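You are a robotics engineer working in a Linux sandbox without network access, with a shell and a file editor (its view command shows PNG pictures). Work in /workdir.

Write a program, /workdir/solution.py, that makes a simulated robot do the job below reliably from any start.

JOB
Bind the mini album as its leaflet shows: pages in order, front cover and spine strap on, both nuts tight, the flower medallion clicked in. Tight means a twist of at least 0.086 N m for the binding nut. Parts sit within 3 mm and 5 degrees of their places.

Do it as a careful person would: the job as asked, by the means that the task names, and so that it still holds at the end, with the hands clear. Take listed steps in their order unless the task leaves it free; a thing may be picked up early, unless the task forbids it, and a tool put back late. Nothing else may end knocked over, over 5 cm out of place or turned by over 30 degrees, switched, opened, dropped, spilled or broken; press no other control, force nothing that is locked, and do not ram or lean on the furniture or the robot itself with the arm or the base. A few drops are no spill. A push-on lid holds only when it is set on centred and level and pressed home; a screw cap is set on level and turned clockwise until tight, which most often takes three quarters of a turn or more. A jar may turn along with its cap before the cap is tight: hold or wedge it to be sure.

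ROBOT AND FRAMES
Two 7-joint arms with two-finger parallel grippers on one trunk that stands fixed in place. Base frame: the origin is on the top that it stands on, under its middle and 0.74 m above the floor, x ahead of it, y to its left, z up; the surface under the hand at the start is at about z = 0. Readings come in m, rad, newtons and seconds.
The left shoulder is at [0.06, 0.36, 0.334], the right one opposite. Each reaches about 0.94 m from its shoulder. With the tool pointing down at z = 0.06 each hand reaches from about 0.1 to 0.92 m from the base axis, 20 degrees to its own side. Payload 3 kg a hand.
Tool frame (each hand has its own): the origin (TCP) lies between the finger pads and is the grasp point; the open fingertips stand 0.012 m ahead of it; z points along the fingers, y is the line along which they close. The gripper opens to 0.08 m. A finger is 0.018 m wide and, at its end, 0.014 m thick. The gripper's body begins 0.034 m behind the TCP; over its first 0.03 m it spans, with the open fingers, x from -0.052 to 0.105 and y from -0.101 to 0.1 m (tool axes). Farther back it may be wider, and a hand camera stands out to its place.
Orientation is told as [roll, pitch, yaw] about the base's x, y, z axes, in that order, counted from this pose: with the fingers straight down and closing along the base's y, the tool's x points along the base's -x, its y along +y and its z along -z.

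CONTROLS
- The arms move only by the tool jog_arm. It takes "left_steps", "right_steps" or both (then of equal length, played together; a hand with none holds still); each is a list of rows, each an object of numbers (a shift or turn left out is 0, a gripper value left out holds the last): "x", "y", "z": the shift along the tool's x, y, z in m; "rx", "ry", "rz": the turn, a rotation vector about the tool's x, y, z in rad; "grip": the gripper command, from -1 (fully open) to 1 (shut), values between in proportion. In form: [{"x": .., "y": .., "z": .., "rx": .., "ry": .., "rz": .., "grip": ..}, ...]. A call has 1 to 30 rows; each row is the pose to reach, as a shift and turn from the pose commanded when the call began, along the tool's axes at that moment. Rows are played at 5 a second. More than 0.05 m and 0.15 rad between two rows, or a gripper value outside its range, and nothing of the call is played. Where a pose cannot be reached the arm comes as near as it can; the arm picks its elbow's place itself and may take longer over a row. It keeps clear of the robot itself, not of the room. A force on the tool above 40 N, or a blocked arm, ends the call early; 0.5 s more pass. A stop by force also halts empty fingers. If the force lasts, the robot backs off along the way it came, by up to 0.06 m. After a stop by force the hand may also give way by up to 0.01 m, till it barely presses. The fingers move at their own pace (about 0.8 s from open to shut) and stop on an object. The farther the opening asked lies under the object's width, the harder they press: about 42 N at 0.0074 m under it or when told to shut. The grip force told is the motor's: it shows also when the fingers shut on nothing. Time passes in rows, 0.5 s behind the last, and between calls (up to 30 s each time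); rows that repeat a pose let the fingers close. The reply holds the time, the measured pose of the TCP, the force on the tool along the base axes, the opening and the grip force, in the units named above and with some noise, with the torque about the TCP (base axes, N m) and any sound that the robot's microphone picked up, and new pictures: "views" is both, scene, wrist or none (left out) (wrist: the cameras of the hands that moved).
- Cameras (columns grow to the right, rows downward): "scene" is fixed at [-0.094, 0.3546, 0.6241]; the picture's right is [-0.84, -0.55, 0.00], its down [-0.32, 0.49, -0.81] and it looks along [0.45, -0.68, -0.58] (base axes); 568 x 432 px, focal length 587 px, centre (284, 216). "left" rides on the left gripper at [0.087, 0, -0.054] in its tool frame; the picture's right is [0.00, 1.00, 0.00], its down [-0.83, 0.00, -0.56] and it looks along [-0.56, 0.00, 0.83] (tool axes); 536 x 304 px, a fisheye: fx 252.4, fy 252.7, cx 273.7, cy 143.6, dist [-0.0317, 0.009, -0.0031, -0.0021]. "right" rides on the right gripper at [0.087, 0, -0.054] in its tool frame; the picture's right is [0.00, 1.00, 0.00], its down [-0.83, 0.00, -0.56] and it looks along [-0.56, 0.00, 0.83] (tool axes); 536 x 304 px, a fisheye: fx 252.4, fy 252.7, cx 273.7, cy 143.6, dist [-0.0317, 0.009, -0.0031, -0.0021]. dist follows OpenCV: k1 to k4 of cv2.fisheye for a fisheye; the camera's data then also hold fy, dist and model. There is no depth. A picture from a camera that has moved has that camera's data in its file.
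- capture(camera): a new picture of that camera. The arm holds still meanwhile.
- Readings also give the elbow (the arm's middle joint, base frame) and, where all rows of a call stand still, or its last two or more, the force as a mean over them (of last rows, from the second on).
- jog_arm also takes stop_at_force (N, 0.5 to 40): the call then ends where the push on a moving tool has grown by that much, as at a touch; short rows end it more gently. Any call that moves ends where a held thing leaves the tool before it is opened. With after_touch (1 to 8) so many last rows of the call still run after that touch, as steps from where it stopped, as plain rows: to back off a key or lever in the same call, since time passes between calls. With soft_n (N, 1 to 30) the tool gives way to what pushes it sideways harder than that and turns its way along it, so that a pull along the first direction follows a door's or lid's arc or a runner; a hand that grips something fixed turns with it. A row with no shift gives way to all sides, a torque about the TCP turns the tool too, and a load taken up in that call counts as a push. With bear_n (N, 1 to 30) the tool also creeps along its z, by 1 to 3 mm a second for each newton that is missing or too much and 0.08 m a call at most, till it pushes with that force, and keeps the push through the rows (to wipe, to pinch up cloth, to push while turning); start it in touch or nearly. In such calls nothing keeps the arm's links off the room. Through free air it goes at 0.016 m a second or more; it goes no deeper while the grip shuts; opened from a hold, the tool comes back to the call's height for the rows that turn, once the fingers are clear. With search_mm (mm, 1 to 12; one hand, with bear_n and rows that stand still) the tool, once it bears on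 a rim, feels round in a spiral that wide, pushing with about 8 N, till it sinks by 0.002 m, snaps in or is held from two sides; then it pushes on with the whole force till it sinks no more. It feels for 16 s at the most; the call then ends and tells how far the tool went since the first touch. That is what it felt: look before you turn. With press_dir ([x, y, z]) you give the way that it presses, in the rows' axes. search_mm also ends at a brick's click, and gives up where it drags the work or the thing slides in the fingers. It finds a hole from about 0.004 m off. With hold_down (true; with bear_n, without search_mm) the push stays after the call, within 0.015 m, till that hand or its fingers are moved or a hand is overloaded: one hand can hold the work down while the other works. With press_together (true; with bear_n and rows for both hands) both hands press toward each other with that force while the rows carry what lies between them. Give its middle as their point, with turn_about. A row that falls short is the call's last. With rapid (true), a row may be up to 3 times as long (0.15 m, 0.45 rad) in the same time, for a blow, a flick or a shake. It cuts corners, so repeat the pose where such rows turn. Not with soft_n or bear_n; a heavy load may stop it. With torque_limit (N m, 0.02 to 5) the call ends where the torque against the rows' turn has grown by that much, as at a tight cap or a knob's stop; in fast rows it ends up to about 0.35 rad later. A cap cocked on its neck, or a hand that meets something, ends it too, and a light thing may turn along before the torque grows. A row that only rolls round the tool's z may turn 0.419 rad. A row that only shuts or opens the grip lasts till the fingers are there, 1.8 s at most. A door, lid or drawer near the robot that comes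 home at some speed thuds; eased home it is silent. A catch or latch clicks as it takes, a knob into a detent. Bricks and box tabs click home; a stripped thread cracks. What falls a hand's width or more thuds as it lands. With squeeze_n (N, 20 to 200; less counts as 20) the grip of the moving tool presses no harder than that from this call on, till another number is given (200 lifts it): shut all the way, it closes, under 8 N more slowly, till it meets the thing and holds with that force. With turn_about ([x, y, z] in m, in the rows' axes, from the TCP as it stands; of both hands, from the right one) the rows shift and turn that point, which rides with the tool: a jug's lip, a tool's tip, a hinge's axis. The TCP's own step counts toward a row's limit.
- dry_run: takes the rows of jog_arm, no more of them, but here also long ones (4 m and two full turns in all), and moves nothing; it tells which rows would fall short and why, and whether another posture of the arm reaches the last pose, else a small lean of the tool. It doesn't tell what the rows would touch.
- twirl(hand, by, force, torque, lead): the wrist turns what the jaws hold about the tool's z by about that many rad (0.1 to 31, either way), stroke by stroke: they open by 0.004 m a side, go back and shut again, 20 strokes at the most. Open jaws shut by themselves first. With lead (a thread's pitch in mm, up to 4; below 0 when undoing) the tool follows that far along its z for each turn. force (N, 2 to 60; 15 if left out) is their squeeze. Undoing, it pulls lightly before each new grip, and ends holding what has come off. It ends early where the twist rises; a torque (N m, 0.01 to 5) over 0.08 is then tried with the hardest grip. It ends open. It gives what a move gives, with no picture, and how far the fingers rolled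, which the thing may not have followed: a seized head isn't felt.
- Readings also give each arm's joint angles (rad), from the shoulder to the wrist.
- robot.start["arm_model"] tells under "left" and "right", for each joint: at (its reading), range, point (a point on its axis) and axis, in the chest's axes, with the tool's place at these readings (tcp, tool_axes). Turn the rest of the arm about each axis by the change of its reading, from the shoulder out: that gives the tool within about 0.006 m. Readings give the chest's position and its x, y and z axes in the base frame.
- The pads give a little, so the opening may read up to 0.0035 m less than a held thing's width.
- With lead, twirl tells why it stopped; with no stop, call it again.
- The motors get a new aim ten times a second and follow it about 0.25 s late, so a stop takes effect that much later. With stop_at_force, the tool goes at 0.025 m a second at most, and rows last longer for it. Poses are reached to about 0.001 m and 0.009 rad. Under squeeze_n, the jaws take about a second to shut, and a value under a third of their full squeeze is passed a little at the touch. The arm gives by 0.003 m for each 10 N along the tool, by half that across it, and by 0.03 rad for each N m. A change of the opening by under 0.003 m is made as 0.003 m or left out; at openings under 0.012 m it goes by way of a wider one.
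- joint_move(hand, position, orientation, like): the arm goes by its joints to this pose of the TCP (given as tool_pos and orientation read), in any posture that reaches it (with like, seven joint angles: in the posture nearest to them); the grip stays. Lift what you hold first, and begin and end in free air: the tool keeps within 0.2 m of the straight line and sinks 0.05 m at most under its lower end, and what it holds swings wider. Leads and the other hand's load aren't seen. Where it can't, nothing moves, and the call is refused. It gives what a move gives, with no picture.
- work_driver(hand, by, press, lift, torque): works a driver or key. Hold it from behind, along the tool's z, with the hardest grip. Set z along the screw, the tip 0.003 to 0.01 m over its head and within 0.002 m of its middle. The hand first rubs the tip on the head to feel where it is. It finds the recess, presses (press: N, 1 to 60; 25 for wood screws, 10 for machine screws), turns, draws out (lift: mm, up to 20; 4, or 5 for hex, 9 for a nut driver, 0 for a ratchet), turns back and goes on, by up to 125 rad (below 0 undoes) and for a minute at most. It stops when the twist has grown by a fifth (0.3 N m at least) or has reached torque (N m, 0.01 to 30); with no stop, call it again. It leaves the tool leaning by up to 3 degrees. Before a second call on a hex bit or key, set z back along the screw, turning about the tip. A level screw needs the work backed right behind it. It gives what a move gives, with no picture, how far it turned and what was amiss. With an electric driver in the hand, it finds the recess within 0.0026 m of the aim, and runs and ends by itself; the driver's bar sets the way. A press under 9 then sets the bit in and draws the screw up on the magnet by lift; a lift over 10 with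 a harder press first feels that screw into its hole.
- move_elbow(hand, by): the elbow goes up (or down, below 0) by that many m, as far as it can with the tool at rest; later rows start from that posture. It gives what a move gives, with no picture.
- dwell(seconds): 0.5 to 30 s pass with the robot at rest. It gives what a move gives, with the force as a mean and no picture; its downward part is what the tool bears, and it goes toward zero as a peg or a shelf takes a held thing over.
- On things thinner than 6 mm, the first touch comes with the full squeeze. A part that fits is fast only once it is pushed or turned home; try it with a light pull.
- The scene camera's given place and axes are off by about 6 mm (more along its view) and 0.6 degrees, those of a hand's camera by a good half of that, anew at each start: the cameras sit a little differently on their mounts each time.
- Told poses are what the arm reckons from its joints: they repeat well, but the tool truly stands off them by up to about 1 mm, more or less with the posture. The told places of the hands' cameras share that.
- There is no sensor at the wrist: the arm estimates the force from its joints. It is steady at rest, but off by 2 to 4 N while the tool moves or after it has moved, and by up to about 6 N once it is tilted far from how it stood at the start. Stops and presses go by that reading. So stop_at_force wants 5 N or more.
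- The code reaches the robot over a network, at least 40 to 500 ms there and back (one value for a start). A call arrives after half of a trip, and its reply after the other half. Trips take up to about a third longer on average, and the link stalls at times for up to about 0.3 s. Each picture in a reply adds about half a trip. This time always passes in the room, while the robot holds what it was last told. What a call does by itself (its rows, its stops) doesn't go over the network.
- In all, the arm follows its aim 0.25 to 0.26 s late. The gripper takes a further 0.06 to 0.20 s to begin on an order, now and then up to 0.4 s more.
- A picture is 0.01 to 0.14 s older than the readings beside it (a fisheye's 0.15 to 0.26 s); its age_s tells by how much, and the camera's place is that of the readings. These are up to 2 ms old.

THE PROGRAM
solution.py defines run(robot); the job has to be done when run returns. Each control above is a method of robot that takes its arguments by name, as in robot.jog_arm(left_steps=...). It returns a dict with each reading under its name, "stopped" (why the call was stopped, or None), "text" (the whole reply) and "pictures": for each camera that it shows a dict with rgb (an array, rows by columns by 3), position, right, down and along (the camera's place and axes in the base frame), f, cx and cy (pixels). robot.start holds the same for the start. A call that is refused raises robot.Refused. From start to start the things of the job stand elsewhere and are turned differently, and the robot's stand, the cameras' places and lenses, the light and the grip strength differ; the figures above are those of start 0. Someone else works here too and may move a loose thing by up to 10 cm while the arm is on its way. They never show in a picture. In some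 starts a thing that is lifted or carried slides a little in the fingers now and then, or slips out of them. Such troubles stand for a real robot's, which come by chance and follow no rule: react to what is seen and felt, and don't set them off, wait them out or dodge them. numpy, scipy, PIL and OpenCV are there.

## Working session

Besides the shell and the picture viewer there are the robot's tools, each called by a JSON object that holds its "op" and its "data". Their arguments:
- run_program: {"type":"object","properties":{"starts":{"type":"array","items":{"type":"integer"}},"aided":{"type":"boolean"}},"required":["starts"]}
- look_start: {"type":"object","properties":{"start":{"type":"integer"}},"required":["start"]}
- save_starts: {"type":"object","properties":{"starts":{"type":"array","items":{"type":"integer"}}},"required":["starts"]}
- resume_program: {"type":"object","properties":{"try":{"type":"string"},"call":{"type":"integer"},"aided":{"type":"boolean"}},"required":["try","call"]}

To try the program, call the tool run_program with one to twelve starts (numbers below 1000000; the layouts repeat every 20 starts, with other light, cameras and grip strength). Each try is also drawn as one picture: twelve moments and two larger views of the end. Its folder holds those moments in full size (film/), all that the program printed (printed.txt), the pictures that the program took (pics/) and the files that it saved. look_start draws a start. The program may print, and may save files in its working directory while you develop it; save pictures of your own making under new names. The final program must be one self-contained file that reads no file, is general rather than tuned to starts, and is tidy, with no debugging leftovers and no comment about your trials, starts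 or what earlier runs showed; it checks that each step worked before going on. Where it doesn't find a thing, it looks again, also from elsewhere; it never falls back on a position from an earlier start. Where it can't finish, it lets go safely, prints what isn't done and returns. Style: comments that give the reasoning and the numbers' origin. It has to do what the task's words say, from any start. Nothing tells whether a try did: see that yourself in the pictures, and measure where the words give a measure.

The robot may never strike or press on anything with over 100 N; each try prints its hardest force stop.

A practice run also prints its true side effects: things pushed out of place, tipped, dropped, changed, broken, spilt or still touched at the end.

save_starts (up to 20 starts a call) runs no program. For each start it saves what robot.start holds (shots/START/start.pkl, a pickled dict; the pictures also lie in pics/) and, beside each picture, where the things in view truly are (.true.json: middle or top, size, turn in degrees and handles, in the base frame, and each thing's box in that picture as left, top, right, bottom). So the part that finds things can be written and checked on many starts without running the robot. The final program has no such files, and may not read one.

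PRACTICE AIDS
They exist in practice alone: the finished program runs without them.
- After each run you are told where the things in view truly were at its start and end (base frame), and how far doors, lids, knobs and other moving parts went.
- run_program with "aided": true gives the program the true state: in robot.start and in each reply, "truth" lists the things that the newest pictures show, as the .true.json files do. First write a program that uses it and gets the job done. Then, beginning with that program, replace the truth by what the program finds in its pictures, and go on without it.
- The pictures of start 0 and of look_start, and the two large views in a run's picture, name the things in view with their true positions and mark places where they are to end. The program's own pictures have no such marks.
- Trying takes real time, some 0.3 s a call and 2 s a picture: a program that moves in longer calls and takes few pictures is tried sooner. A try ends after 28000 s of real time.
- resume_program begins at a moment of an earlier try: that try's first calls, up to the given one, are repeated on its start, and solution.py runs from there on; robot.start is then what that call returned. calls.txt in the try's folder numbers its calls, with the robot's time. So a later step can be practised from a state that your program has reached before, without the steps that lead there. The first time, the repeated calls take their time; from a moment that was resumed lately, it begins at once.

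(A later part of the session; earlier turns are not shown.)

```bash
cd /workdir && cat s/d_motion.py s/e_hand.py
```

```text
# ---------------------------------------------------------------------------------------- arms

TOOL_AXES = np.diag([-1.0, 1.0, -1.0])  # the tool's axes at yaw = pitch = roll = 0
CARRY_Z = 0.065  # a held part clears the tallest kit part (0.035) and has little way to fall
LOW_Z = 0.135  # up to here the upper arm does not lean far back
HIGH_Z = 0.17  # fingertips clear the glue brush (0.122) of the kit next door
NEXT_KIT = 0.118  # that kit begins this far left of the leftmost card's middle
WALL_Y = -0.535  # the nearest that the side wall comes; the hand spans 0.1, the elbow 0.095
TIPS = 0.012  # the fingertips stand this far ahead of the TCP
TOUCH = 8  # N; the force reading is off by up to 4 N in motion
# Shares of the safety margins. A plan keeps all of them, so that it still holds when things have
# shifted by some millimetres.
AMPLE, SCANT = 1.0, 0.25
# Lowest corners of the camera and of the gripper's body, from the robot's data sheet; the body's
# rounded front counts as 0.01 less.
BODY = np.array([[-0.105, 0, 0.042], [-0.05, 0.05, 0.04], [-0.05, -0.05, 0.04],
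                 [0, 0.1, 0.034], [0, -0.1, 0.034], [0.042, 0, 0.034]])


class Arm:
    """One arm: its kinematics, routes that the robot has checked, and moves to given poses."""

    def __init__(self, robot, side):
        self.robot, self.side, self.reading = robot, side, robot.start
        model = robot.start["arm_model"][side]
        chest = np.array(robot.start["chest position"])
        self.zero, self.limits = np.array(model["at"]), np.array(model["range"])
        self.axes, self.pivots = np.array(model["axis"]), np.array(model["point"]) + chest
        self.tcp, self.tool = np.array(model["tcp"]) + chest, np.array(model["tool_axes"]).T
        self.base = self.pivots[0, :2]
        self.row = None  # frame of the leftmost card on the rails, once it has been seen
        self.load = None  # the part in the fingers
        self.pose = self.unwind(self.measured())  # the commanded pose, which rows start from

    def read(self, name):
        return self.reading[f"{self.side}_{name}"]

    def measured(self):
        return np.r_[self.read("tool_pos"), self.read("orientation")[::-1]]

    # ----- what the arm can do

    def wrist_roll(self, pose):
        """Joint 7 for this pose, with the elbow upright and the tool about vertical."""
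        away = pose[:2] - self.base
        return self.axes[0, 2] * (np.arctan2(away[1], away[0]) - pose[3])

    def unwind(self, pose):
        """The same pose with the one yaw, of those a full turn apart, that suits joint 7."""
        pose = np.array(pose, float)
        off = self.wrist_roll(pose) - self.limits[6].mean()
        pose[3] += self.axes[0, 2] * (off - wrap(off))
        return pose

    def forward(self, joints):
        """TCP, tool axes, and each joint's axis and pivot at these joint angles."""
        turns = Rotation.from_rotvec(self.axes * (joints - self.zero)[:, None]).as_matrix()
        turn, shift, axes, pivots = np.eye(3), np.zeros(3), [], []
        for axis, pivot, own in zip(self.axes, self.pivots, turns):
            axes.append(turn @ axis)
            pivots.append(turn @ pivot + shift)
            shift, turn = turn @ (pivot - own @ pivot) + shift, turn @ own
        return turn @ self.tcp + shift, turn @ self.tool, np.array(axes), np.array(pivots)

    def posture(self, pose):
        """Joint angles for this pose with the elbow upright (joint 3 at zero), or None."""
        roll = self.wrist_roll(pose)
        joints = np.array([roll + self.axes[0, 2] * pose[3], 0.3, 0, 2.0, 0, 1.0, roll])
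        wanted, free = frame(pose)[:3, :3] @ TOOL_AXES, [0, 1, 3, 4, 5, 6]
        for _ in range(25):
            tcp, tool, axes, pivots = self.forward(joints)
            miss = np.r_[pose[:3] - tcp, Rotation.from_matrix(wanted @ tool.T).as_rotvec()]
            if np.linalg.norm(miss) < 2 * MM:
                return joints
            jacobian = np.c_[np.cross(axes, tcp - pivots), axes].T[:, free]
            step = np.linalg.solve(jacobian.T @ jacobian + 1e-4 * np.eye(6), jacobian.T @ miss)
            joints[free] += step * min(1, 0.5 / np.abs(step).max())
        return None

    def at_ease(self, pose, spare):
        """Whether no joint is near its end, where the elbow would swing out, blind to the room;
        nor the elbow near straight, nor the wrist near flipping over."""
        joints = self.posture(pose)
        if joints is None:
            return False
        room = np.minimum(joints - self.limits[:, 0], self.limits[:, 1] - joints)
        return (room.min() > 0.06 * spare and room[6] > 0.15 + 0.1 * spare
                and joints[3] > 0.5 + 0.1 * spare and abs(joints[4]) < 2.1 - 0.15 * spare)

    def has_room(self, pose, spare):
        """Whether the hand keeps clear of the robot, of the posts' tips and of the tall things."""
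        body, wrist = apply(frame(pose), BODY), apply(frame(pose), [0, 0, 0.27])
        other, margin = self.base * [1, -1], 0.005 * spare
        # The radii round the mast and the arms' bases are those at which the robot refuses a move.
        pillars = [([wrist], other, 0.205), ([pose], (0, 0), 0.105)]
        if pose[2] < HIGH_Z:
            pillars += [(body, (0, 0), 0.035), (body, self.base, 0.11), (body, other, 0.11)]
        if body[:, 2].min() < 0.02 + margin or any(gap(point, centre) < radius + margin
                                                   for points, centre, radius in pillars for point in points):
            return False
        if self.row is None:
            return True
        # The leaflet leans away from 0.074 beyond the cards' middles, by 27 degrees. The glue
        # brush stands 0.135 or more left of the row, and from 0.01 before its middle line on.
        x, y, _ = apply(np.linalg.inv(self.row), body).T + margin
        z = body[:, 2]
        return bool(np.all((x < 0.065 + 0.5 * z) & ((y < NEXT_KIT) | (x < -0.025) | (z > 0.135))))

    def can(self, first, *others, spare=SCANT):
        """Whether the hand can take the first pose, and go on from it to each of the others."""
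        shift = self.unwind(first) - first
        return all(self.has_room(pose, spare) and self.at_ease(pose + shift, spare) for pose in (first, *others))

    # ----- moves

    def rows(self, poses):
        """Rows for jog_arm; a turn keeps growing beyond half a turn instead of flipping."""
        axes = frame(self.pose)[:3, :3] @ TOOL_AXES
        rows, last = [], np.zeros(3)
        for pose in poses:
            turn = Rotation.from_matrix(axes.T @ frame(pose)[:3, :3] @ TOOL_AXES).as_rotvec()
            other = turn * (1 - 2 * np.pi / max(np.linalg.norm(turn), 1e-9))
            last = min(turn, other, key=lambda t: np.linalg.norm(t - last))
            values = np.r_[axes.T @ (pose[:3] - self.pose[:3]), last]
            rows.append(dict(zip(("x", "y", "z", "rx", "ry", "rz"), map(float, values))))
        return rows

    def drive(self, control, goal, **arguments):
        """Call a control that moves the hand; returns whether it got to the goal without a stop."""
        self.reading = control(**arguments)
        # A press may leave the tool some millimetres short of its aim, but never sideways.
        done = not self.reading["stopped"] and gap(self.measured(), goal) < 6 * MM
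        done = done and abs(self.measured()[2] - goal[2]) < 15 * MM
        self.pose = np.array(goal, float) if done else self.unwind(self.measured())
        return done

    def jog(self, poses, openings=(), **options):
        """Play up to 30 poses, the first ones with these openings (None keeps the last)."""
        rows = self.rows(poses)
        for row, opening in zip(rows, openings):
            if opening is not None:
                row["grip"] = float(np.clip(1 - 2 * opening / 0.08, -1, 1))
        return self.drive(self.robot.jog_arm, poses[-1], **{self.side + "_steps": rows}, **options)

    def move(self, *goals, step=0.04, opening=None, **options):
        """Straight moves through the goals, in rows of at most `step` and 0.13 rad."""
        poses, last = [], self.pose
        for goal in goals:
            change = np.array(goal) - last
            count = int(np.ceil(max(np.linalg.norm(change[:3]) / step, np.linalg.norm(change[3:]) / 0.13)))
            poses += [last + change * (i + 1) / count for i in range(count)]
            last = np.array(goal, float)
        poses.append(last)
        return all(self.jog(poses[i:i + 30], [opening], **options) for i in range(0, len(poses), 30))

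    # ----- routes

    def clear(self, poses):
        """The robot's own word on whether it can follow these poses without meeting itself."""
        try:
            reply = self.robot.dry_run(**{self.side + "_steps": self.rows(poses)})
        except self.robot.Refused:
            return False
        return "fall short" not in reply["text"]

    def ways(self, goal, z):
        """Ways to the goal: up to z, across and down. They differ in where the hand turns, and in
        how far they bulge away from the mast and from the arm's own base."""
        a, b = at_height(self.pose, max(self.pose[2], z)), at_height(goal, max(goal[2], z))
        for wide, bulge, (begin, end) in product((0, 0.05, 0.11), (0, 0.06), ((0.5, 1), (0.25, 0.75), (0.25, 0.5))):
            # The hand is 0.2 m wide, so it turns on the part of the way that is farther from the
            # leaflets, which stand beyond the pages.
            if a[0] < b[0]:
                begin, end = 1 - end, 1 - begin
            radius = min(0.33, gap(a, self.base), gap(b, self.base)) + wide
            way = [a]
            for part in (0.25, 0.5, 0.75):
                place = a[:3] + part * (b[:3] - a[:3])
                place[0] += np.clip(0.27 - place[0], 0, bulge)  # never up to the pages
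                away = place[:2] - self.base
                place[:2] = self.base + away * max(1, radius / np.linalg.norm(away))
                share = np.clip((part - begin) / (end - begin), 0, 1)
                way.append(np.r_[place, a[3:] + share * (b[3:] - a[3:])])
            yield way + [b, goal]

    def arrive(self, done):
        if not done:
            raise Trouble(f"the {self.side} hand stopped on its way ({self.reading['stopped']})")
        return True

    def glide(self, goal, opening):
        """Go by rows, as low as may be."""
        for way in self.ways(goal, np.clip(max(self.pose[2], goal[2]), CARRY_Z, HIGH_Z)):
            if self.can(*way[:0:-1]) and self.clear(way):
                return self.arrive(self.move(*way, opening=opening))
        return False

    def sweeps_clear(self, first, last):
        """Whether the arm has room as its joints go straight from one posture to another.

        Neither hand nor elbow may bulge toward the wall, and the hand has to stay about upright.
        """
        poses, elbows = [], []
        for joints in np.linspace(first, last, 12):
            tcp, tool, _, pivots = self.forward(joints)
            poses.append(np.r_[tcp, Rotation.from_matrix(tool @ TOOL_AXES).as_euler("ZYX")])
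            elbows.append(pivots[3, 1])
        _, y, z, _, pitch, roll = np.transpose(poses)
        limits = ((y, WALL_Y + 0.15, 0.02), (np.array(elbows), WALL_Y + 0.115, 0.005), (z, CARRY_Z, 0.005),
                  (-np.hypot(pitch, roll), 0, 0.2))
        return (all(values.min() > min(least, values[0], values[-1]) - slack for values, least, slack in limits)
                and all(self.has_room(pose, 0) for pose in poses[1:]))

    def gates(self, pose, heights):
        """Where a swing may begin or end: at a high pose itself, else over it at one of these
        heights. There the hand is best level, and 0.32 from the base, where it can be."""
        if pose[2] > LOW_Z:
            gates = [pose, at_height(pose, pose[2] + 0.06)]
        else:
            away = pose[:2] - self.base
            outer = np.r_[self.base + away * max(1, 0.32 / np.linalg.norm(away)), pose[2:]]
            gates = [at_height(gate, max(z, pose[2])) for gate in (np.r_[outer[:4], 0, 0], outer, pose) for z in heights]
        return [gate for gate in gates if self.can(gate, (gate + pose) / 2)]

    def swing(self, goal, opening):
        """Go by the joints, which sets the elbow upright. The last stretch is left to rows, as low
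        down the wrist is nearly straight and the robot may choose quite another posture."""
        ends = self.gates(goal, (HIGH_Z, LOW_Z))
        for start in self.gates(self.pose, (0.105, LOW_Z)) if ends else ():
            self.arrive(self.move(start))
            for end in ends:
                joints = self.posture(end)
                if self.sweeps_clear(self.read("joint angles"), joints):
                    with suppress(self.robot.Refused):
                        self.arrive(self.drive(self.robot.joint_move, end, hand=self.side, position=end[:3].tolist(),
                                               orientation=wrap(end[:2:-1]).tolist(), like=joints.tolist()))
                        return self.arrive(self.move(goal, opening=opening))
        return False

    def drifted(self):
        return abs(self.read("joint angles")[2]) > 0.5

    def travel(self, goal, opening=None):
        """Go to a pose by a checked route; returns False if there is none.

        Under rows joint 3 drifts, near the mast and wherever the upper arm passes the vertical.
        Then the wrist runs into its ends, and when the hand rises the elbow goes toward the wall.
        """
        goal = self.unwind(goal)
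        if self.drifted():
            self.drive(self.robot.move_elbow, self.pose, hand=self.side, by=0.3)
        reset = self.drifted() and self.load is None and gap(self.pose, goal) > 0.1
        high = max(self.pose[2], goal[2]) > LOW_Z
        routes = (self.swing, self.glide) if reset or high else (self.glide, self.swing)
        return self.can(goal) and any(route(goal, opening) for route in routes)

    def park(self):
        """Out of the other arm's way: high up, straight ahead of the own shoulder."""
        home = np.r_[0.40, self.base[1], 0.5, 0, 0, 0]
        return np.linalg.norm(self.pose - home) < 0.01 or self.travel(home)


class Hand(Arm):
    """An arm with its camera and gripper."""

    def __init__(self, robot, side, leads):
        super().__init__(robot, side)
        self.leads = leads  # where loose parts may lie; the hand adds those that it lets go
        self.mount = np.zeros(6)  # the camera's error on its mount; see calibrate
        self.held = None  # the load's pose in the hand's frame
        self.origin = None  # and where it was taken from
        self.snapped = False  # whether a snap was heard during one of its moves

    def drive(self, control, goal, **arguments):
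        done = super().drive(control, goal, **arguments)
        self.snapped = self.snapped or "snap" in self.reading["text"]
        self.check_load()
        return done

    def check_load(self):
        part = self.load
        if part and not self.grips(part):
            self.let_go(part.thickness)
            raise Trouble(f"the {part.name} has slipped out of the fingers")

    def look(self):
        # A picture is up to 0.26 s old, so the arm has to be at rest for a moment first.
        self.reading = self.robot.dwell(seconds=0.5)
        self.check_load()
        return View(self.robot.capture(camera=self.side)["pictures"][self.side], self.measured(), self.mount)

    def calibrate(self, sightings):
        """Find the mount at which each card stays in one place, level and at its known height.

        `sightings` maps a card to a list of (view, pose).
        """
        cards = [(frame(np.r_[pose_of(seen[0][1])[:2], part.rest, pose_of(seen[0][1])[3]]),
                  [view for view, _ in seen], [part.shape.matches(view, pose) for view, pose in seen])
                 for part, seen in sightings.items()]
        views = {view for _, seen_in, _ in cards for view in seen_in}

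        def residuals(x):
            for view in views:
                view.remount(x[:6])
            return np.concatenate([misfit(seen_in, found, pose @ frame(change))
                                   for (pose, seen_in, found), change in zip(cards, x[6:].reshape(-1, 4))])

        # The data sheet puts the mount's error at some 4 mm and 6 mrad.
        self.mount = solve(residuals, [0.004] * 3 + [0.006] * 3 + [0.02, 0.02, 0.0001, 0.1] * len(cards))[:6]

    def approach(self, goal, *lifts):
        """Come down in steps to the last of these heights over the goal.

        Joint friction leaves the hand up to 0.7 mm off, much the same while it keeps moving one
        way, so each step makes up for the error of the one before.
        """
        bias = np.zeros(6)
        for lift in lifts:
            aim = self.unwind(at_height(goal, goal[2] + lift))
            if not self.move(aim - bias, step=0.015, stop_at_force=TOUCH):
                raise Trouble("the hand met something on its way down")
            bias += wrap(self.measured() - aim)
        return self.unwind(goal) - bias

    def rise(self, z=CARRY_Z):
        if self.pose[2] < z:
            self.move(at_height(self.pose, min(z, self.pose[2] + 0.012)), step=0.004)
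            self.move(at_height(self.pose, z), step=0.02)

    def shut(self, squeeze):
        self.jog([self.pose] * 4, [0], squeeze_n=squeeze)

    def open(self, width):
        self.jog([self.pose] * 2, [width])

    def let_go(self, z):
        """Open the fingers, and note that their load should now lie under them at height z."""
        part, self.load = self.load, None
        self.leads[part].insert(0, level(frame(self.measured()) @ self.held, z))
        self.open(part.opening)
        self.rise()

    def grips(self, part):
        """Whether the fingers press, at an opening that suits this part; the pads give by 1 to 3.5 mm."""
        return abs(self.read("opening") + MM - part.width) < 0.003 and self.read("finger_force") > 8

    def see_load(self, view, state="carried"):
        """Measure the part in the fingers anew; returns its pose.

        The camera tells a small part's direction well and its distance poorly, so `state` says
        how it can have moved: "taken" (to the middle between the fingers), "carried" (down) or
        "pushed" (for the strap: tipped by a post).
        """
        part, last = self.load, view.hand @ self.held
        if part in CARDS:
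            spread, lifts, tips = [0.005, 0.002, 0.004, 0.05, 0.1, 0.02], (0, -3, 3), np.array([0, 0.07, 0.16, 0.3])
        elif state == "taken":
            spread, lifts, tips = [0.0005, 0.002, 0.0005] + [FIXED] * 3, (0,), np.zeros(1)
        elif state == "pushed" and part is STRAP:  # it can tip till its end meets the cover
            most = (last[2, 3] - part.seat + MM) / 0.045
            spread, lifts, tips = [FIXED] * 4 + [0.1, FIXED], (0,), np.linspace(0, most, 3)
        else:
            spread, lifts, tips = [FIXED, FIXED, 0.003] + [FIXED] * 3, (0, -2.5, -5), np.zeros(1)
        guesses = [last @ frame([0, 0, lift * MM, 0, sign * tip]) for tip in tips for sign in {1, -1 if tip else 1}
                   for lift in lifts]
        pose, share = IN_HAND.get(part, part.shape).best_fit([view], guesses, spread)
        # A small part shows so little that a fit far from all guesses is a false one.
        _, _, lift, _, tip, _ = pose_of(np.linalg.inv(last) @ pose)
        likely = min(lifts) - 2 < lift / MM < max(lifts) + 2 and abs(tip) < tips[-1] + 0.03
        if share < 0.4 or not (likely or part in CARDS):
            return last
        self.held = np.linalg.inv(view.hand) @ pose
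        return pose
```

```bash
cd /workdir && cat s/f_find.py s/h_run.py
```

```text
# ------------------------------------------------------------------------------ finding things

LOOSE = [0.005, 0.005, 0.004, 0.1, 0.02, 0.02]  # how far off a card's first sighting may be
FLAT = [0.005, 0.005, 0.0003, 0.1, 0.002, 0.002]  # the same for one that is known to lie flat
FLOORS = (0, 0.008, 0.016, 0.024)  # what a part may lie on: the top, a board, the rails, the posts
# Hand poses (x, y, z, yaw, pitch) from which the left camera covers the top before the robot.
LEFT_VIEWS = [(0.30, 0.06, 0.2, 0, 0.5), (0.35, 0, 0.18, 0, 0.15), (0.35, -0.25, 0.18, 0, 0.15),
              (0.29, -0.27, 0.2, 0, 0.5), (0.28, -0.1, 0.2, 0, 0.5), (0.29, -0.15, 0.19, -1.5, 0.2),
              (0.22, -0.12, 0.19, -2.7, 0.2)]
# The right camera's are counted from the y of the rightmost card, as a wall may stand beyond it.
RIGHT_VIEWS = [(0.33, 0.06, 0.2, 0, 0.5), (0.35, 0.16, 0.18, 0, 0.15), (0.33, 0.28, 0.19, 0, 0.35),
               (0.3, 0.3, 0.19, 1.4, 0.2)]


def hover(pose):
    return at_height(pose, max(CARRY_Z, pose[2] + 0.04))


class Lookout:
    """Both hands, and what their cameras have found."""

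    def __init__(self, robot):
        self.robot = robot
        self.leads = {}  # for each loose part: where it may lie, likeliest first
        self.hands = self.left, self.right = [Hand(robot, side, self.leads) for side in ("left", "right")]
        self.album = None  # the album's frame, on the table
        self.top = BACK  # the card that lies uppermost on it
        self.bound = 0  # how many nuts are tight; they go on in the order of POSTS
        self.boards = []  # points on the kit's boards
        self.views = []
        self.viewpoints = {self.left: LEFT_VIEWS}

    def reach(self, hand, pose, opening=None):
        """Bring a hand to a pose, with the other one parked; returns whether there is a way."""
        other = self.right if hand is self.left else self.left
        return hand.can(pose) and other.park() and hand.travel(pose, opening)

    def go(self, hand, pose, opening=None):
        if not self.reach(hand, pose, opening):
            raise Trouble(f"the {hand.side} hand has no way to {np.round(pose[:4], 2).tolist()}")

    def look_round(self, hand, poses):
        for pose in poses:
            if self.reach(hand, np.r_[pose, 0], 0.08):
                yield hand.look()

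    @staticmethod
    def scan(views, part, z):
        """Sightings of a part in wide views: (merit, view, pose), best first."""
        return sorted(((merit, view, pose) for view in views
                       for merit, pose in locate(view, part, (0.3, view.place[1]), (0.24, 0.3), z)),
                      key=lambda sighting: -sighting[0])

    def first_look(self, hand):
        """Look round with one hand, and calibrate its camera on the cards that it sees."""
        views, sightings = list(self.look_round(hand, self.viewpoints[hand])), {}
        for part in [BACK] + CARDS:
            seen = [(view, pose) for merit, view, pose in self.scan(views, part, part.rest) if merit > 1.8]
            seen = [(view, pose) for view, pose in seen
                    if apart(pose, seen[0][1]) < 0.011 and abs(turn_between(pose, seen[0][1])) < 0.1]
            if seen:
                sightings[part] = seen
        if not sightings:
            raise Trouble(f"the {hand.side} camera sees no card")
        hand.calibrate(sightings)
        for view in views:
            view.remount(hand.mount)
        self.views += views
        for part, ((view, pose), *_) in sightings.items():
            self.leads.setdefault(part, [part.shape.fit([view], pose, LOOSE)[0]])

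    def survey(self):
        for hand in self.hands:
            hand.park()
        self.first_look(self.left)
        row = sorted((self.leads[part][0] for part in CARDS if part in self.leads), key=lambda pose: pose[1, 3])
        if not row:
            raise Trouble("the pages are not to be found")
        for hand in self.hands:
            hand.row = row[-1]
        self.viewpoints[self.right] = np.add(RIGHT_VIEWS, [0, row[0][1, 3], 0, 0, 0])
        self.first_look(self.right)
        back = next(chain(self.leads.pop(BACK, []), self.search(BACK, self.left.row[:2, 3])), None)
        if back is None:
            raise Trouble("the back cover is not to be found")
        self.album = level(back, 0)
        for part in (STRAP, MEDALLION, NUT):
            self.leads[part] = self.distinct(part, self.scan(self.views, part, part.rest))[:4]
        self.boards = [pose[:3, 3] for part, leads in self.leads.items() for pose in leads[:1 + (part is NUT)]]

    def views_round(self, place):
        """New pictures from all viewpoints, those nearest to the place first."""
        for hand in self.hands:
            yield from self.look_round(hand, sorted(self.viewpoints[hand], key=lambda pose: gap(pose, place)))

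    def search(self, part, near):
        """Look for a part again, on anything that it may lie on; yields what may be it."""
        for view in self.views_round(near):
            seen = [sighting for floor in FLOORS[:3] for sighting in self.scan([view], part, floor + part.thickness)]
            yield from self.distinct(part, sorted(seen, key=lambda sighting: -sighting[0]))[:2]

    def distinct(self, part, sightings):
        """The poses of those sightings that may be the loose part, one for each place."""
        poses = []
        for _, _, pose in sightings:
            if self.is_loose(part, pose) and all(apart(pose, other) > 0.012 for other in poses):
                poses.append(pose)
        return poses

    def is_loose(self, part, pose):
        """Whether a sighting is neither in the kit next door nor a nut that is tight already."""
        if part is not STRAP and (np.linalg.inv(self.left.row) @ pose)[1, 3] > NEXT_KIT:
            return False
        return part is not NUT or all(gap(pose[:2, 3], apply(self.album, post)) > 0.012
                                      for post in POSTS[:self.bound])

    def sight(self, view, part, lead):
        """The likeliest sighting of the part around a lead, or None."""
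        # On the album the strap shows no dark holes, as the posts fill them.
        allowance = 0.4 * (part is STRAP and apart(lead, self.album) < 0.03)
        found = []
        for z in (lead[2, 3], *np.add(FLOORS, part.thickness)):
            # Of two nuts, the one at the lead counts for more than the clearer one.
            found += [(merit - 4 * apart(pose, lead) + 0.5 * (part is NUT and apart(pose, lead) < 0.012), pose)
                      for merit, pose in locate(view, part, lead[:2, 3], (0.15, 0.15), z, allowance)
                      if self.is_loose(part, pose)]
            if any(apart(pose, lead) < 0.005 and abs(pose[2, 3] - z) < 0.003 for _, pose in found):
                break
        if not found:
            return None
        pose = max(found, key=lambda sighting: sighting[0])[1]
        if part.period < 4:  # of the yaws at which it looks the same, keep the lead's
            turn = turn_between(pose, lead)
            pose = pose @ frame([0, 0, 0, np.round(turn / part.period) * part.period if part.period else turn])
        return pose

    def sightings(self, hand, over, part, lead):
        """Close sightings (view, pose) of a part: from over it, from beside it, from higher up."""
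        for shift in ((0, 0, 0), (0, 0.05, 0), (0, -0.05, 0), (0, 0, 0.05)):
            if self.reach(hand, np.r_[apply(frame(over[:4]), shift), over[3:]], part.opening):
                view = hand.look()
                pose = self.sight(view, part, lead)
                if pose is not None:
                    lead = pose
                    yield view, pose

    @staticmethod
    def measure(part, sightings):
        """A small part's pose from two sightings, or None if they do not show that part."""
        turn = 0.1 if part.period else FIXED
        tilts = {MEDALLION: [0.3, 0.3], STRAP: [0.1, FIXED]}.get(part, [FIXED, FIXED])
        pose, share = part.shape.triangulate(sightings, [0.01, 0.01, 0.01, turn, *tilts])
        if len(sightings) < 2 or share < 0.5 or not part.thickness - 0.004 < pose[2, 3] < 0.05:
            return None
        if tilt_of(pose) > 0.13:
            return pose
        # That it lies level is surer than the small tilt which two pictures tell.
        views = [view for view, _ in sightings]
        return part.shape.fit(views, level(pose, pose[2, 3]), [0.002, 0.002, 0.002, turn, FIXED, FIXED])[0]

    def look_at_album(self, hand, yaw):
        """A close picture of the whole album, from beside it if a long load would hide it.

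        A load is kept level if it can be, so that it lands flat should it slip.
        """
        sides = (0.09, -0.09) if hand.load and hand.load.period else (0, 0.05, -0.05)
        pitches = (pose_of(np.linalg.inv(hand.held))[4], 0) if hand.load and not hand.load.period else (0,)
        for pitch, turn, side, ahead in product(pitches, (0, -0.6, 0.6, -1.2, 1.2), sides, (0.02, 0)):
            stand = apply(frame(np.r_[self.album[:3, 3], yaw + turn]), [ahead, side, CARRY_Z])
            if self.reach(hand, np.r_[stand, yaw + turn, pitch, 0]):
                return hand.look()
        raise Trouble("the album cannot be looked at")

    def see_album(self, view):
        """Measure the album by its top card."""
        last = level(self.album, self.top.seat)
        found = locate(view, self.top, last[:2, 3], (0.16, 0.16), self.top.seat)
        # Once the strap hides its holes, the cover looks much the same half a turn on.
        guesses = [level(pose, self.top.seat) for _, pose in found if abs(turn_between(last, pose)) < np.pi / 2]
        pose, share = self.top.shape.best_fit([view], guesses + [last], FLAT)
        if share < 0.5:
            raise Trouble("the album is not where it was")
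        self.album = level(pose, 0)

    def find_album(self, hand, yaw):
        """Look at the album, and again from the right place if it has been moved."""
        for _ in range(3):
            last, view = self.album, self.look_at_album(hand, yaw)
            self.see_album(view)
            if apart(last, self.album) < 0.02:
                return view
        raise Trouble("the album keeps moving")

    def search_album(self):
        """Look for the album where it was, then all round. A fallen part may hide it."""
        for hand in sorted(self.hands, key=lambda hand: hand.pose[2]):  # the one at work first
            with suppress(Trouble):
                self.find_album(hand, 0)
                return
        for view in self.views_round(self.album[:2, 3]):
            with suppress(Trouble):
                self.see_album(view)
                return


def run(robot):
    job = Job(robot)
    steps = [("finding the kit", job.survey, ()),
             *((card.name, job.stack, (card,)) for card in CARDS),
             (STRAP.name, job.put_in, (STRAP, job.thread)),
             ("first nut", job.put_in, (NUT, job.start_nut, job.screw)),
             ("second nut", job.put_in, (NUT, job.start_nut, job.screw)),
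             (MEDALLION.name, job.put_in, (MEDALLION, job.start_medallion, job.click))]
    try:
        while steps:
            _, step, arguments = steps[0]
            step(*arguments)
            steps.pop(0)
        print("The album is bound.")
    except (Trouble, robot.Refused) as trouble:
        print(f"Giving up, as {trouble}. Not done:", ", ".join(name for name, _, _ in steps))
    for step in (job.free_hands, job.left.park, job.right.park):
        with suppress(Trouble, robot.Refused):
            step()
```

```bash
cd /workdir && sed -n 1,260p s/g_job.py
```

```text
# ----------------------------------------------------------------------------------------- job

PAGE_GRIP = -0.004  # between the rails (0.018 from a card's middle), a little away from the brush
# How far the fingertips reach under a part's top; for a page it is 5 mm. Round a nut on its
# post they end 2 mm over the strap's ridge. The strap is held by that ridge, clear of its plate.
DEPTH = {FRONT: 0.0046, NUT: 0.0075, MEDALLION: 0.0055, STRAP: -0.0017}
PLAY = {NUT: 0.0047, MEDALLION: 0.001}  # how far over its seat a part stands before it is fastened
SHOULDER = 0.0173  # where a post's thin thread ends on its 4 mm shank
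# A hole finds its rounded post from 1.4 mm off. After a miss the aim goes round at that distance.
HOPS = np.array([(0, 0), (0, 1), (-1, -0.5), (1, -0.5), (0, -1.4), (1.3, 0.8), (-1.3, 0.8)]) * 1.1 * MM
ALL_ROUND = np.arange(24) * np.pi / 12
# The fingers straddle the strap within 0.62 rad; beyond that they would meet its ridge.
SECTOR = 0.5
CREEP = 0.25  # how far the album may creep round under a nut's strokes before it is set straight
NUT_TURNS = (-SECTOR - CREEP, SECTOR + CREEP)
NUT_OPEN = 0.024
TURN_Z = 0.034  # the TCP while a nut is turned: fingertips 5 mm over the strap
PITCH = 0.0008  # of the thread; a nut meets the strap after PLAY / PITCH = 5.9 turns
NEARLY_DOWN, PAST_TIGHT = 5.5, 7.7  # turns


def tips_under(pitch):
    """How far the fingers reach under the TCP; pitched, with the corner of their 18 mm wide end."""
    return TIPS * np.cos(pitch) + 0.009 * abs(np.sin(pitch))


def pinches(x, y, tips, yaws):
    """Poses of a hand whose fingertips end at this point. Leaning helps close to the robot."""
    return [frame([x, y, tips + tips_under(pitch), yaw, pitch])
            for pitch in (0, -0.25, 0.3, -0.35, 0.55) for yaw in yaws]


def grasps(part):
    """Poses of the hand in the frame of a part that it holds."""
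    return pinches(PAGE_GRIP * (part in CARDS), 0, -DEPTH.get(part, 0.005), (0, np.pi) if part.period else ALL_ROUND)


class Job(Lookout):
    """The steps of the job."""

    def __init__(self, robot):
        super().__init__(robot)
        self.snags = []  # where the fingertips were stopped on their way down round the part at hand
        self.loose = None  # a part that seems to be in its place, but could not be fastened there

    # ----- what is in reach

    def place_of(self, part, album):
        spot = {STRAP: POSTS.mean(0), MEDALLION: SOCKET, NUT: POSTS[self.bound % 2]}.get(part, np.zeros(3))
        return album @ frame([*spot[:2], part.seat])

    def in_place(self, part, pose):
        """Whether a part sits on the album. One that lies beside the posts is over 8 mm off."""
        over = pose[2, 3] - part.seat
        return (apart(pose, self.place_of(part, self.album)) < 0.007 and tilt_of(pose) < 0.13 and over > -0.0017
                and (over < PLAY.get(part, 0) + 0.0017 or part is NUT) and part is not self.loose)

    def seats(self, part, album, held):
        """Poses of a hand that holds the part as `held` and has it in its place on the album."""
        hands = [self.place_of(part, album) @ frame([0, 0, 0, yaw]) @ np.linalg.inv(held)
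                 for yaw in np.arange(0, 6.2, part.period or np.pi / 12)]
        if part is MEDALLION:  # the fingers close along the spine, clear of the strap
            hands = [pose for pose in hands if abs(np.sin(turn_between(album, pose))) > 0.9]
        return [pose_of(pose) for pose in hands]

    def plainest(self, pose, choice):
        """All pairs of a hand and a grasp on a thing at this pose, the least leaning first."""
        def cost(option):
            hand, grasp = option
            yaw, pitch, roll = np.abs(pose_of(pose @ grasp)[3:])
            return 2 * roll + pitch + 1.5 * abs(pose_of(grasp)[4]) + 0.05 * yaw + 0.1 * (hand is self.right)

        return sorted(product(self.hands, choice), key=cost)

    def option(self, part, pose, album, spares=(AMPLE, SCANT)):
        """A hand and grasp that take the part at this pose and bring it to the album, or None."""
        others = [lead[:3, 3] for lead in self.leads.get(part, []) if apart(lead, pose) > part.width]
        others = np.reshape(others + self.snags, (-1, 3))

        def snagged(choice):  # a finger measures 18 by 14 mm, and a nut 16 mm across
            x, y, _ = np.abs(apply(np.linalg.inv(level(pose @ choice[1], 0)), others)).T
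            return np.sum((x < 0.02) & (y < part.opening / 2 + 0.028))

        for _, choices in groupby(sorted(self.plainest(pose, grasps(part)), key=snagged), snagged):
            for spare, (hand, grasp) in product(spares, choices):
                def fits(goal):
                    return hand.can(goal, hover(goal), spare=spare)

                if fits(pose_of(pose @ grasp)) and any(map(fits, self.seats(part, album, np.linalg.inv(grasp)))):
                    return hand, grasp
        return None

    def upright(self, spot, album, turns=(), spares=(AMPLE, SCANT)):
        """A hand and its pose upright over a spot of the album, from which it can make these turns."""
        choice = [frame([*spot[:2], TURN_Z, yaw]) for yaw in (0, np.pi)]
        for spare, (hand, grasp) in product(spares, self.plainest(album, choice)):
            pose = hand.unwind(pose_of(album @ grasp))
            if hand.can(pose, hover(pose), *(turned(pose, turn) for turn in turns), spare=spare):
                return hand, pose
        raise Trouble("no hand reaches the album where it lies")

    def workable(self, album):
        """Whether the steps that are left can be done with the album at this pose."""
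        try:
            self.upright(SOCKET, album, (), [AMPLE])
            for post in POSTS[self.bound:]:
                self.upright(post, album, NUT_TURNS, [AMPLE])
        except Trouble:
            return False
        return all(self.option(card, lead, album, [AMPLE]) for card in CARDS for lead in self.leads.get(card, [])[:1])

    def make_room(self):
        """If the album lies too close to the robot, slide it to the nearest good place."""
        start = pose_of(self.album)[:4]

        def effort(move):
            # A board reaches up to 0.06 from the part on it; the album measures 0.1 by 0.058.
            boards = np.vstack([apply(np.linalg.inv(frame(start + share * move)), self.boards) for share in (0.5, 1)])
            room = np.linalg.norm(np.maximum(np.abs(boards[:, :2]) - [0.05, 0.029], 0), axis=1)
            return np.hypot(*move[:2]) + 0.08 * abs(move[3]) + 2 * np.maximum(0.06 - room, 0).sum()

        if self.workable(self.album):
            return
        steps = np.linspace(-0.14, 0.14, 15)
        margins = np.array([(1, 1, 0, 1), (1, -1, 0, -1), (-1, 1, 0, -1), (-1, -1, 0, 1)]) * [0.006, 0.006, 0, 0.06]
        for move in sorted(np.array(list(product(steps, steps, [0], np.linspace(-0.9, 0.9, 5)))), key=effort):
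            if all(self.workable(frame(start + move + margin)) for margin in margins):
                self.slide(frame(start + move))
                return

    def slide(self, goal):
        """Slide the album over the top, by a post that carries no loose nut."""
        covered = self.top is FRONT
        yaws = ALL_ROUND[np.abs(np.sin(ALL_ROUND)) < 0.3] if covered else ALL_ROUND  # across the strap
        tips = max(self.top.seat, 0.008) + 0.0035  # 1.5 mm over the strap, and over the nut board
        choice = [grasp for k, post in enumerate(POSTS) if not (covered and k == self.bound)
                  for grasp in pinches(*post[:2], tips, yaws)]

        def move(grasp):
            return wrap(pose_of(goal @ grasp) - pose_of(self.album @ grasp))

        for spare, (hand, grasp) in product((AMPLE, SCANT), self.plainest(self.album, choice)):
            start = pose_of(self.album @ grasp)
            end = start + move(grasp)
            if hand.can(start, hover(start), end, hover(end), spare=spare):
                break
        else:
            raise Trouble("no hand reaches a post of the album")
        self.go(hand, hover(start), NUT_OPEN)
        self.see_album(hand.look())
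        start = hand.approach(pose_of(self.album @ grasp), 0.02, 0.008, 0)
        hand.shut(200)
        hand.move(start + move(grasp), step=0.006, stop_at_force=2 * TOUCH)
        self.album = level(frame(hand.pose) @ np.linalg.inv(grasp), 0)
        hand.open(NUT_OPEN)
        hand.rise()
        self.see_album(hand.look())

    # ----- picking up

    def close_in(self, part, lead):
        """Follow a lead till the part is measured: hand, grasp and pose, or None."""
        for _ in range(5):
            option = self.option(part, lead, self.album)
            if option is None:
                lead = self.drag(part, lead) if part in CARDS or part is NUT else None
                if lead is None:
                    return None
                continue
            hand, grasp = option
            sightings = self.sightings(hand, hover(pose_of(lead @ grasp)), part, lead)
            view, pose = next(sightings, (None, None))
            if pose is None:
                return None
            if part in CARDS:  # large enough to show its height and tilt in one picture
                pose = level(pose, pose[2, 3]) if tilt_of(pose) < 0.03 else pose
                if pose[2, 3] < part.seat + 0.002 and on_posts(view, pose):  # it hides the album
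                    self.album = level(pose, 0)
            elif apart(pose, lead) < 0.02:
                both = [(view, pose), *islice(sightings, 1)]
                # On the album's spine the strap's ends show poorly, so either picture will do.
                placed = [pose for _, pose in both if part is STRAP and self.in_place(part, pose)]
                if placed:
                    return hand, grasp, placed[0]
                pose = self.measure(part, both)
            if pose is None:
                return None
            last, lead = lead, pose
            change = Rotation.from_matrix((np.linalg.inv(last) @ pose)[:3, :3]).magnitude()
            if apart(pose, last) < 0.015 and change < 0.2 and hand.can(pose_of(pose @ grasp)):
                return hand, grasp, pose
        return None

    def find(self, part):
        """Hand, grasp and pose for the part, wherever it lies now."""
        leads = self.leads.setdefault(part, [])
        near = (leads[0] if leads else self.album)[:2, 3]
        known = (leads.pop(0) for _ in range(len(leads)))
        for lead in chain(known, [self.place_of(part, self.album)], self.search(part, near)):
            found = self.close_in(part, lead)
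            if found:
                leads.insert(0, found[2])
                return found
        raise Trouble(f"the {part.name} is not to be found")

    def better_place(self, view, part, pose, hand, touch):
        """The move that brings a part within reach and, if it has fallen, to a bare bit of the top."""
        flat = level(pose, part.thickness if part.period else pose[2, 3])
        size = np.array([0.05, part.width / 2]) + 0.005
        room = np.maximum(size, part.opening / 2 + 0.02)  # a finger is 14 mm thick
        grid = np.dstack([*np.meshgrid(*np.linspace(-room, room, 30).T), np.zeros((30, 30))])

        def cost(shift):
            shades, seen = view.sample(apply(flat, grid + shift))
            grey = seen & (np.abs(np.diff(shades)).max(2) < 0.15)  # card, wood and felt have over 0.2
            bare = np.mean(grey | (np.abs(grid + shift)[..., :2] < size).all(2))
            return 1.5 * np.linalg.norm(shift) - bare * (part is not NUT)

        steps = np.linspace(-0.06, 0.06, 13)
        for shift in sorted((np.array([x, y, 0]) for x, y in product(steps, steps) if np.hypot(x, y) > 0.015), key=cost):
            move = np.r_[flat[:3, :3] @ shift, 0, 0, 0]
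            if hand.can(touch + move) and self.option(part, frame(0.7 * move) @ flat, self.album):  # it may slip
                return move
        return None

    def drag(self, part, lead):
        """Drag a part that cannot be taken where it lies; returns where it should be then, or None.

        The shut fingertips bear on the part itself, or on a nut's board where a nut once stood.
        """
        spot = lead[:3, 3]
        if part is NUT:
            nuts = [pose[:3, 3] for pose in (lead, *self.leads[NUT])]
            spot = next((at_height(point, 0.008) for point in self.boards
                         if gap(point, spot) < 0.08 and all(gap(point, nut) > 0.027 for nut in nuts)), None)
        choice = [] if spot is None else self.plainest(frame(spot), pinches(0, 0, 0, ALL_ROUND))
        for hand, grasp in choice:
            touch = pose_of(frame(spot) @ grasp)
            if hand.can(touch, hover(touch), spare=AMPLE) and self.reach(hand, hover(touch), 0.004):
                break
        else:
            return None
        view = hand.look()
        pose = self.sight(view, part, lead)
        if pose is None or apart(pose, lead) > 0.015:
            return pose
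        move = self.better_place(view, part, pose, hand, touch)
        if move is None:
            return None
        hand.move(at_height(hand.pose, touch[2] + 0.016), stop_at_force=TOUCH)
        hand.move(at_height(hand.pose, touch[2] - 0.008), step=0.002, stop_at_force=TOUCH)
        hand.move(hand.pose + move, step=0.003, bear_n=TOUCH)  # this follows a card down from its prop
        hand.move(at_height(hand.pose, hand.pose[2] + 0.03), step=0.01)
        hand.pose = hand.unwind(hand.measured())
        hand.rise()
        self.snags = []
        return frame(move) @ level(pose, part.thickness if part.period else pose[2, 3])
```

```bash
cd /workdir && sed -n 261,510p s/g_job.py
```

```text
    def pick(self, part, hand, grasp, pose):
        goal = pose_of(pose @ grasp)
        self.go(hand, hover(goal))
        with suppress(Trouble):
            hand.move(hand.approach(goal, 0.02, 0.01, 0.005), step=0.0015, stop_at_force=TOUCH)
        # The ground stops the fingers 2.6 mm short round a fallen page; another card, 5.3 mm.
        short = hand.measured()[2] - goal[2]
        if short > 0.004:
            hand.rise()
            self.snags += list(apply(frame(goal), np.outer([1, -1], [0, part.opening / 2 + 0.007, 0])))
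            if len(self.snags) > 2 and part.period and pose[2, 3] < part.rest - 0.003:
                moved = self.drag(part, pose)
                self.leads[part][0] = pose if moved is None else moved
            raise Trouble(f"the fingers have no room round the {part.name}")
        if short > 0.001:  # they must not close while they bear on something
            hand.move(at_height(hand.pose, hand.measured()[2] + 0.0003))
        hand.shut(20)
        if not hand.grips(part):
            hand.open(part.opening)
            raise Trouble(f"the fingers missed the {part.name}")
        self.leads[part].pop(0)
        self.snags, self.loose = [], None
        hand.load, hand.held, hand.origin = part, np.linalg.inv(frame(hand.measured())) @ pose, pose
        if part not in CARDS:  # the pads square up the strap, and a round part has no yaw of its own
            hand.held = hand.held @ frame([0, 0, 0, pose_of(np.linalg.inv(hand.held))[3]])
            hand.origin = frame(hand.measured()) @ hand.held
        hand.see_load(hand.look(), "taken")
        hand.rise()

    def free_hands(self):
        """Put a held part back where it was, and lift the open fingers clear."""
        for hand in self.hands:
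            if hand.load:
                goal, lowest = pose_of(hand.origin @ np.linalg.inv(hand.held)), TIPS
                hand.rise()
                with suppress(Trouble, self.robot.Refused):  # else it is set down where the hand is
                    lowest = goal[2] + MM if self.reach(hand, hover(goal)) else lowest
                if hand.load:
                    hand.move(at_height(hand.pose, lowest), step=0.003, stop_at_force=TOUCH)
                    hand.let_go(hand.origin[2, 3])
            elif hand.pose[2] < CARRY_Z - MM:
                hand.open(max(hand.read("opening"), NUT_OPEN))
                hand.rise()

    def put_in(self, part, place, fasten=None):
        """Go on from wherever the part is till it is seen in its place, then fasten it."""
        for attempt in range(10):
            try:
                if attempt:  # whatever went wrong may have moved the album
                    self.free_hands()
                    self.search_album()
                self.make_room()
                hand, grasp, pose = self.find(part)
                if not self.in_place(part, pose):
                    self.pick(part, hand, grasp, pose)
                    place(hand)
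                    hand, grasp, pose = self.find(part)
                if not self.in_place(part, pose):
                    raise Trouble(f"the {part.name} lies beside its place")
                if fasten:
                    fasten(pose)
                self.leads[part].pop(0)
                return
            except (Trouble, self.robot.Refused) as trouble:
                print("A step did not work out:", trouble)
        raise Trouble("ten attempts have failed")

    # ----- setting down

    def choose_seat(self, hand):
        """A pose in reach at which the hand has its load in place, with the least turn from here."""
        poses = sorted(map(hand.unwind, self.seats(hand.load, self.album, hand.held)),
                       key=lambda pose: abs(pose[3] - hand.pose[3]))
        for spare, pose in product((AMPLE, SCANT), poses):
            if hand.can(pose, hover(pose), spare=spare):
                return pose
        raise Trouble(f"the {hand.side} hand does not reach the album")

    def aim(self, hand):
        """The pose at which the hand, turned as it is, has its load in place."""
        return min(self.seats(hand.load, self.album, hand.held), key=lambda pose: abs(wrap(pose[3] - hand.pose[3])))

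    def insert(self, hand, entry, depth, is_in, hops=HOPS):
        """Lower the load till it has entered its place; returns whether it has.

        Its top is at `entry` when it meets the album, and is lowered by `depth` from there.
        `is_in` judges its pose after that.
        """
        hand.see_load(self.find_album(hand, self.choose_seat(hand)[3]))
        self.go(hand, at_height(self.choose_seat(hand), CARRY_Z))
        lift = entry - hand.load.seat
        hand.approach(self.aim(hand), lift + 0.016)
        hand.see_load(hand.look())
        for hop in hops:
            hand.rise(self.aim(hand)[2] + lift + 0.008)
            goal = hand.approach(self.aim(hand) + np.r_[hop, np.zeros(4)], lift + 0.01, lift + 0.006, lift + 0.002)
            hand.move(at_height(goal, goal[2] + lift - depth), step=0.0012, stop_at_force=TOUCH)
            if is_in(hand.see_load(hand.look(), "pushed")):
                return True
        return False

    def thread(self, hand):
        """Lower a card or the strap on to both posts and let it drop the last millimetres."""
        part = hand.load
        holes = POSTS - (part is STRAP) * POSTS.mean(0) - [0, 0, part.thickness]

        def height(pose):
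            return apply(pose, holes)[:, 2].max()

        if not self.insert(hand, POST_TIP + part.thickness, 0.005, lambda pose: height(pose) < POST_TIP - 0.0025):
            raise Trouble(f"the {part.name} does not find the posts")
        for _ in range(4):
            # A hole that is off by over 0.8 mm catches on the shoulder. Circling inward from the
            # thread's play of 1.3 mm draws the light album to the middle of the holes.
            seat = self.aim(hand)
            middle = at_height(hand.pose, seat[2] + SHOULDER + 0.002 + part.thickness - part.seat)
            circles = [middle + np.r_[np.cos(k * np.pi / 4), np.sin(k * np.pi / 4), np.zeros(4)] * radius
                       for k, radius in enumerate(np.linspace(0.002, 0.0006, 24))]
            hand.jog([middle] + circles + [middle], stop_at_force=TOUCH)
            # The strap is pressed on lightly. Round a card the fingertips stop 0.9 mm over the stack,
            # which they would drag, and over the nut board.
            lowest = max(seat[2] - 0.0015, max(part.seat - part.thickness, 0.008) + 0.0009 + tips_under(seat[4]))
            hand.move(at_height(middle, lowest), step=0.0012, stop_at_force=TOUCH)
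            if height(hand.see_load(hand.look(), "pushed")) < SHOULDER - 0.0005:
                hand.let_go(part.seat)
                return
        raise Trouble(f"the {part.name} sticks on the posts")

    def stack(self, card):
        def note(pose):
            self.album, self.top = level(pose, 0), card
        self.put_in(card, self.thread, note)

    def start_nut(self, hand):
        # On its post the nut stands only 2 mm lower than on the post's tip, and its thread would
        # carry the album off. So in doubt it is let go there too; the next look tells.
        standing = NUT.seat + PLAY[NUT]
        try:
            self.insert(hand, POST_TIP + NUT.thickness, 0.003, lambda pose: pose[2, 3] < standing + 0.0011, HOPS[:4])
        finally:
            if hand.load and hand.pose[2] < CARRY_Z - 0.01:
                hand.let_go(standing)

    def start_medallion(self, hand):
        standing = MEDALLION.seat + PLAY[MEDALLION]
        if not self.insert(hand, MEDALLION.seat + 0.0025, 0.0025,
                           lambda pose: hand.snapped or pose[2, 3] < standing + 0.0009):
            raise Trouble("the medallion does not find its hole")
        hand.let_go(standing)

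    # ----- fastening

    @staticmethod
    def stroke(hand, middle, half, step):
        """Take a new grip on the nut and turn it clockwise from `half` before to `half` after the
        middle pose, bearing on it. Returns the push at the end."""
        free = at_height(hand.pose, middle[2])
        back = list(np.linspace(free, turned(middle, half), 4))
        # The arm gives 1 mm for 2.4 N here, so 6 mm make 14 N; the pads hold about 21 N.
        pressed = at_height(middle, middle[2] - 0.006)
        turns = [turned(pressed, turn) for turn in np.linspace(half, -half, round(2 * half / step) + 1)]
        openings = [None, NUT_OPEN, None, None, None, 0]
        poses = [free, *back, back[-1], (back[-1] + turns[0]) / 2, *turns]
        if not hand.jog(poses, openings, squeeze_n=200) or not hand.grips(NUT):
            raise Trouble("the fingers lost the nut")
        return hand.read("contact_force")[2]

    def see_swing(self, view):
        """How far the album has turned about the nut in the fingers, by its cover's colours."""
        turns = np.arange(-1.4, 0.7, 0.01)
        pivots = [frame([*view.hand[:2, 3], FRONT.seat, pose_of(self.album)[3] + turn]) for turn in turns]

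        def blueness(points):
            points = np.c_[points, np.zeros(len(points))] - POSTS[self.bound]
            shades, seen = view.sample(np.array([apply(pivot, points) for pivot in pivots]))
            return (shades[..., 2] - shades[..., 0]) * seen

        # The fingers may hide much of the navy field, and its gold crosses repeat; both count.
        field, margin = (np.clip(blueness(box(50, -29, 12.5, band) * MM) - 0.1, 0, 0.2).sum(1) for band in (0, 10))
        crosses = FRONT.shape.spots[:, :2]
        ground = np.min([blueness(crosses + step) for step in 5 * MM * np.r_[np.eye(2), -np.eye(2)]], axis=0)
        return turns[np.argmax(field - margin + 12 * np.clip(ground - blueness(crosses), 0, 0.3).sum(1))]

    def turn_nut(self, turns):
        """Work the nut on from so many turns, till it is tight or the album has crept too far.

        There is no room for the other hand to hold the album, so the push on the nut holds it, and
        also gauges the twist: the album only turns along at 0.016 N m for each newton of push.
        With 7 N or more that is over 0.11 N m, against the 0.086 N m asked for. Should the album
        be wedged, the pads slip instead, at over 0.12 N m. Returns the new count of turns.
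        """
        post = POSTS[self.bound]
        hand, over = self.upright(post, self.album, NUT_TURNS)
        self.find_album(hand, over[3])
        hand, over = self.upright(post, self.album, NUT_TURNS)
        self.go(hand, at_height(over, CARRY_Z), NUT_OPEN)
        over = hand.approach(over, 0.015, 0.006, 0)
        unloaded, swing, crept, proofs = hand.read("contact_force")[2], 0, 0, 0
        while turns < PAST_TIGHT and abs(crept) < CREEP:
            # Short, slow strokes at the end keep the album from swinging far.
            half, step = (SECTOR, 0.25) if turns < NEARLY_DOWN else (0.3, 0.1)
            push = self.stroke(hand, turned(over, swing), half, step) - unloaded
            turns += half / np.pi
            swing = self.see_swing(hand.look())
            if swing < crept - 0.2:  # the picture tells it to 0.05 rad
                # Without the push, the tight nut carries the album back to where it lay.
                free = at_height(hand.pose, hand.measured()[2] + 0.0005)
                hand.move(free, turned(free, -swing))
                swing = crept = self.see_swing(hand.look())
                proofs += push > 7
                turns = PAST_TIGHT if proofs == 3 else max(turns, NEARLY_DOWN)
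            elif half == SECTOR:
                crept = swing
        hand.jog([at_height(hand.pose, hand.measured()[2] + 0.0005)] * 2, [None, NUT_OPEN])
        hand.rise()
        self.album = self.album @ frame([*post, swing]) @ frame(-post)
        return turns

    def screw(self, pose):
        """Run the nut down from where it stands and tighten it."""
        sunk = NUT.seat + PLAY[NUT] - pose[2, 3]
        home, turns = self.album, self.turn_nut(sunk / PITCH if sunk > MM else 0)  # under 1 mm is not sure
        while turns < PAST_TIGHT:
            self.slide(home)
            turns = self.turn_nut(turns)
        found = self.close_in(NUT, self.place_of(NUT, self.album))
        if found and found[2][2, 3] > NUT.seat + 0.0015:
            raise Trouble("the nut has not gone down to the strap")
        self.bound += 1

    def click(self, pose):
        """Press the medallion home with the fingertips; the pads would slip at the 22 N it takes."""
        hand, over = self.upright(SOCKET, self.album)
        over = np.r_[pose[:2, 3], MEDALLION.seat + TIPS, over[3:]]
        self.go(hand, hover(over), 0.004)
        over = hand.approach(over, 0.015, 0.008)
        hand.move(at_height(over, over[2] - 0.012), step=0.001, stop_at_force=32)
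        hand.rise()
        if not (self.left.snapped or self.right.snapped):
            self.loose = MEDALLION
            raise Trouble("the medallion did not click")
```

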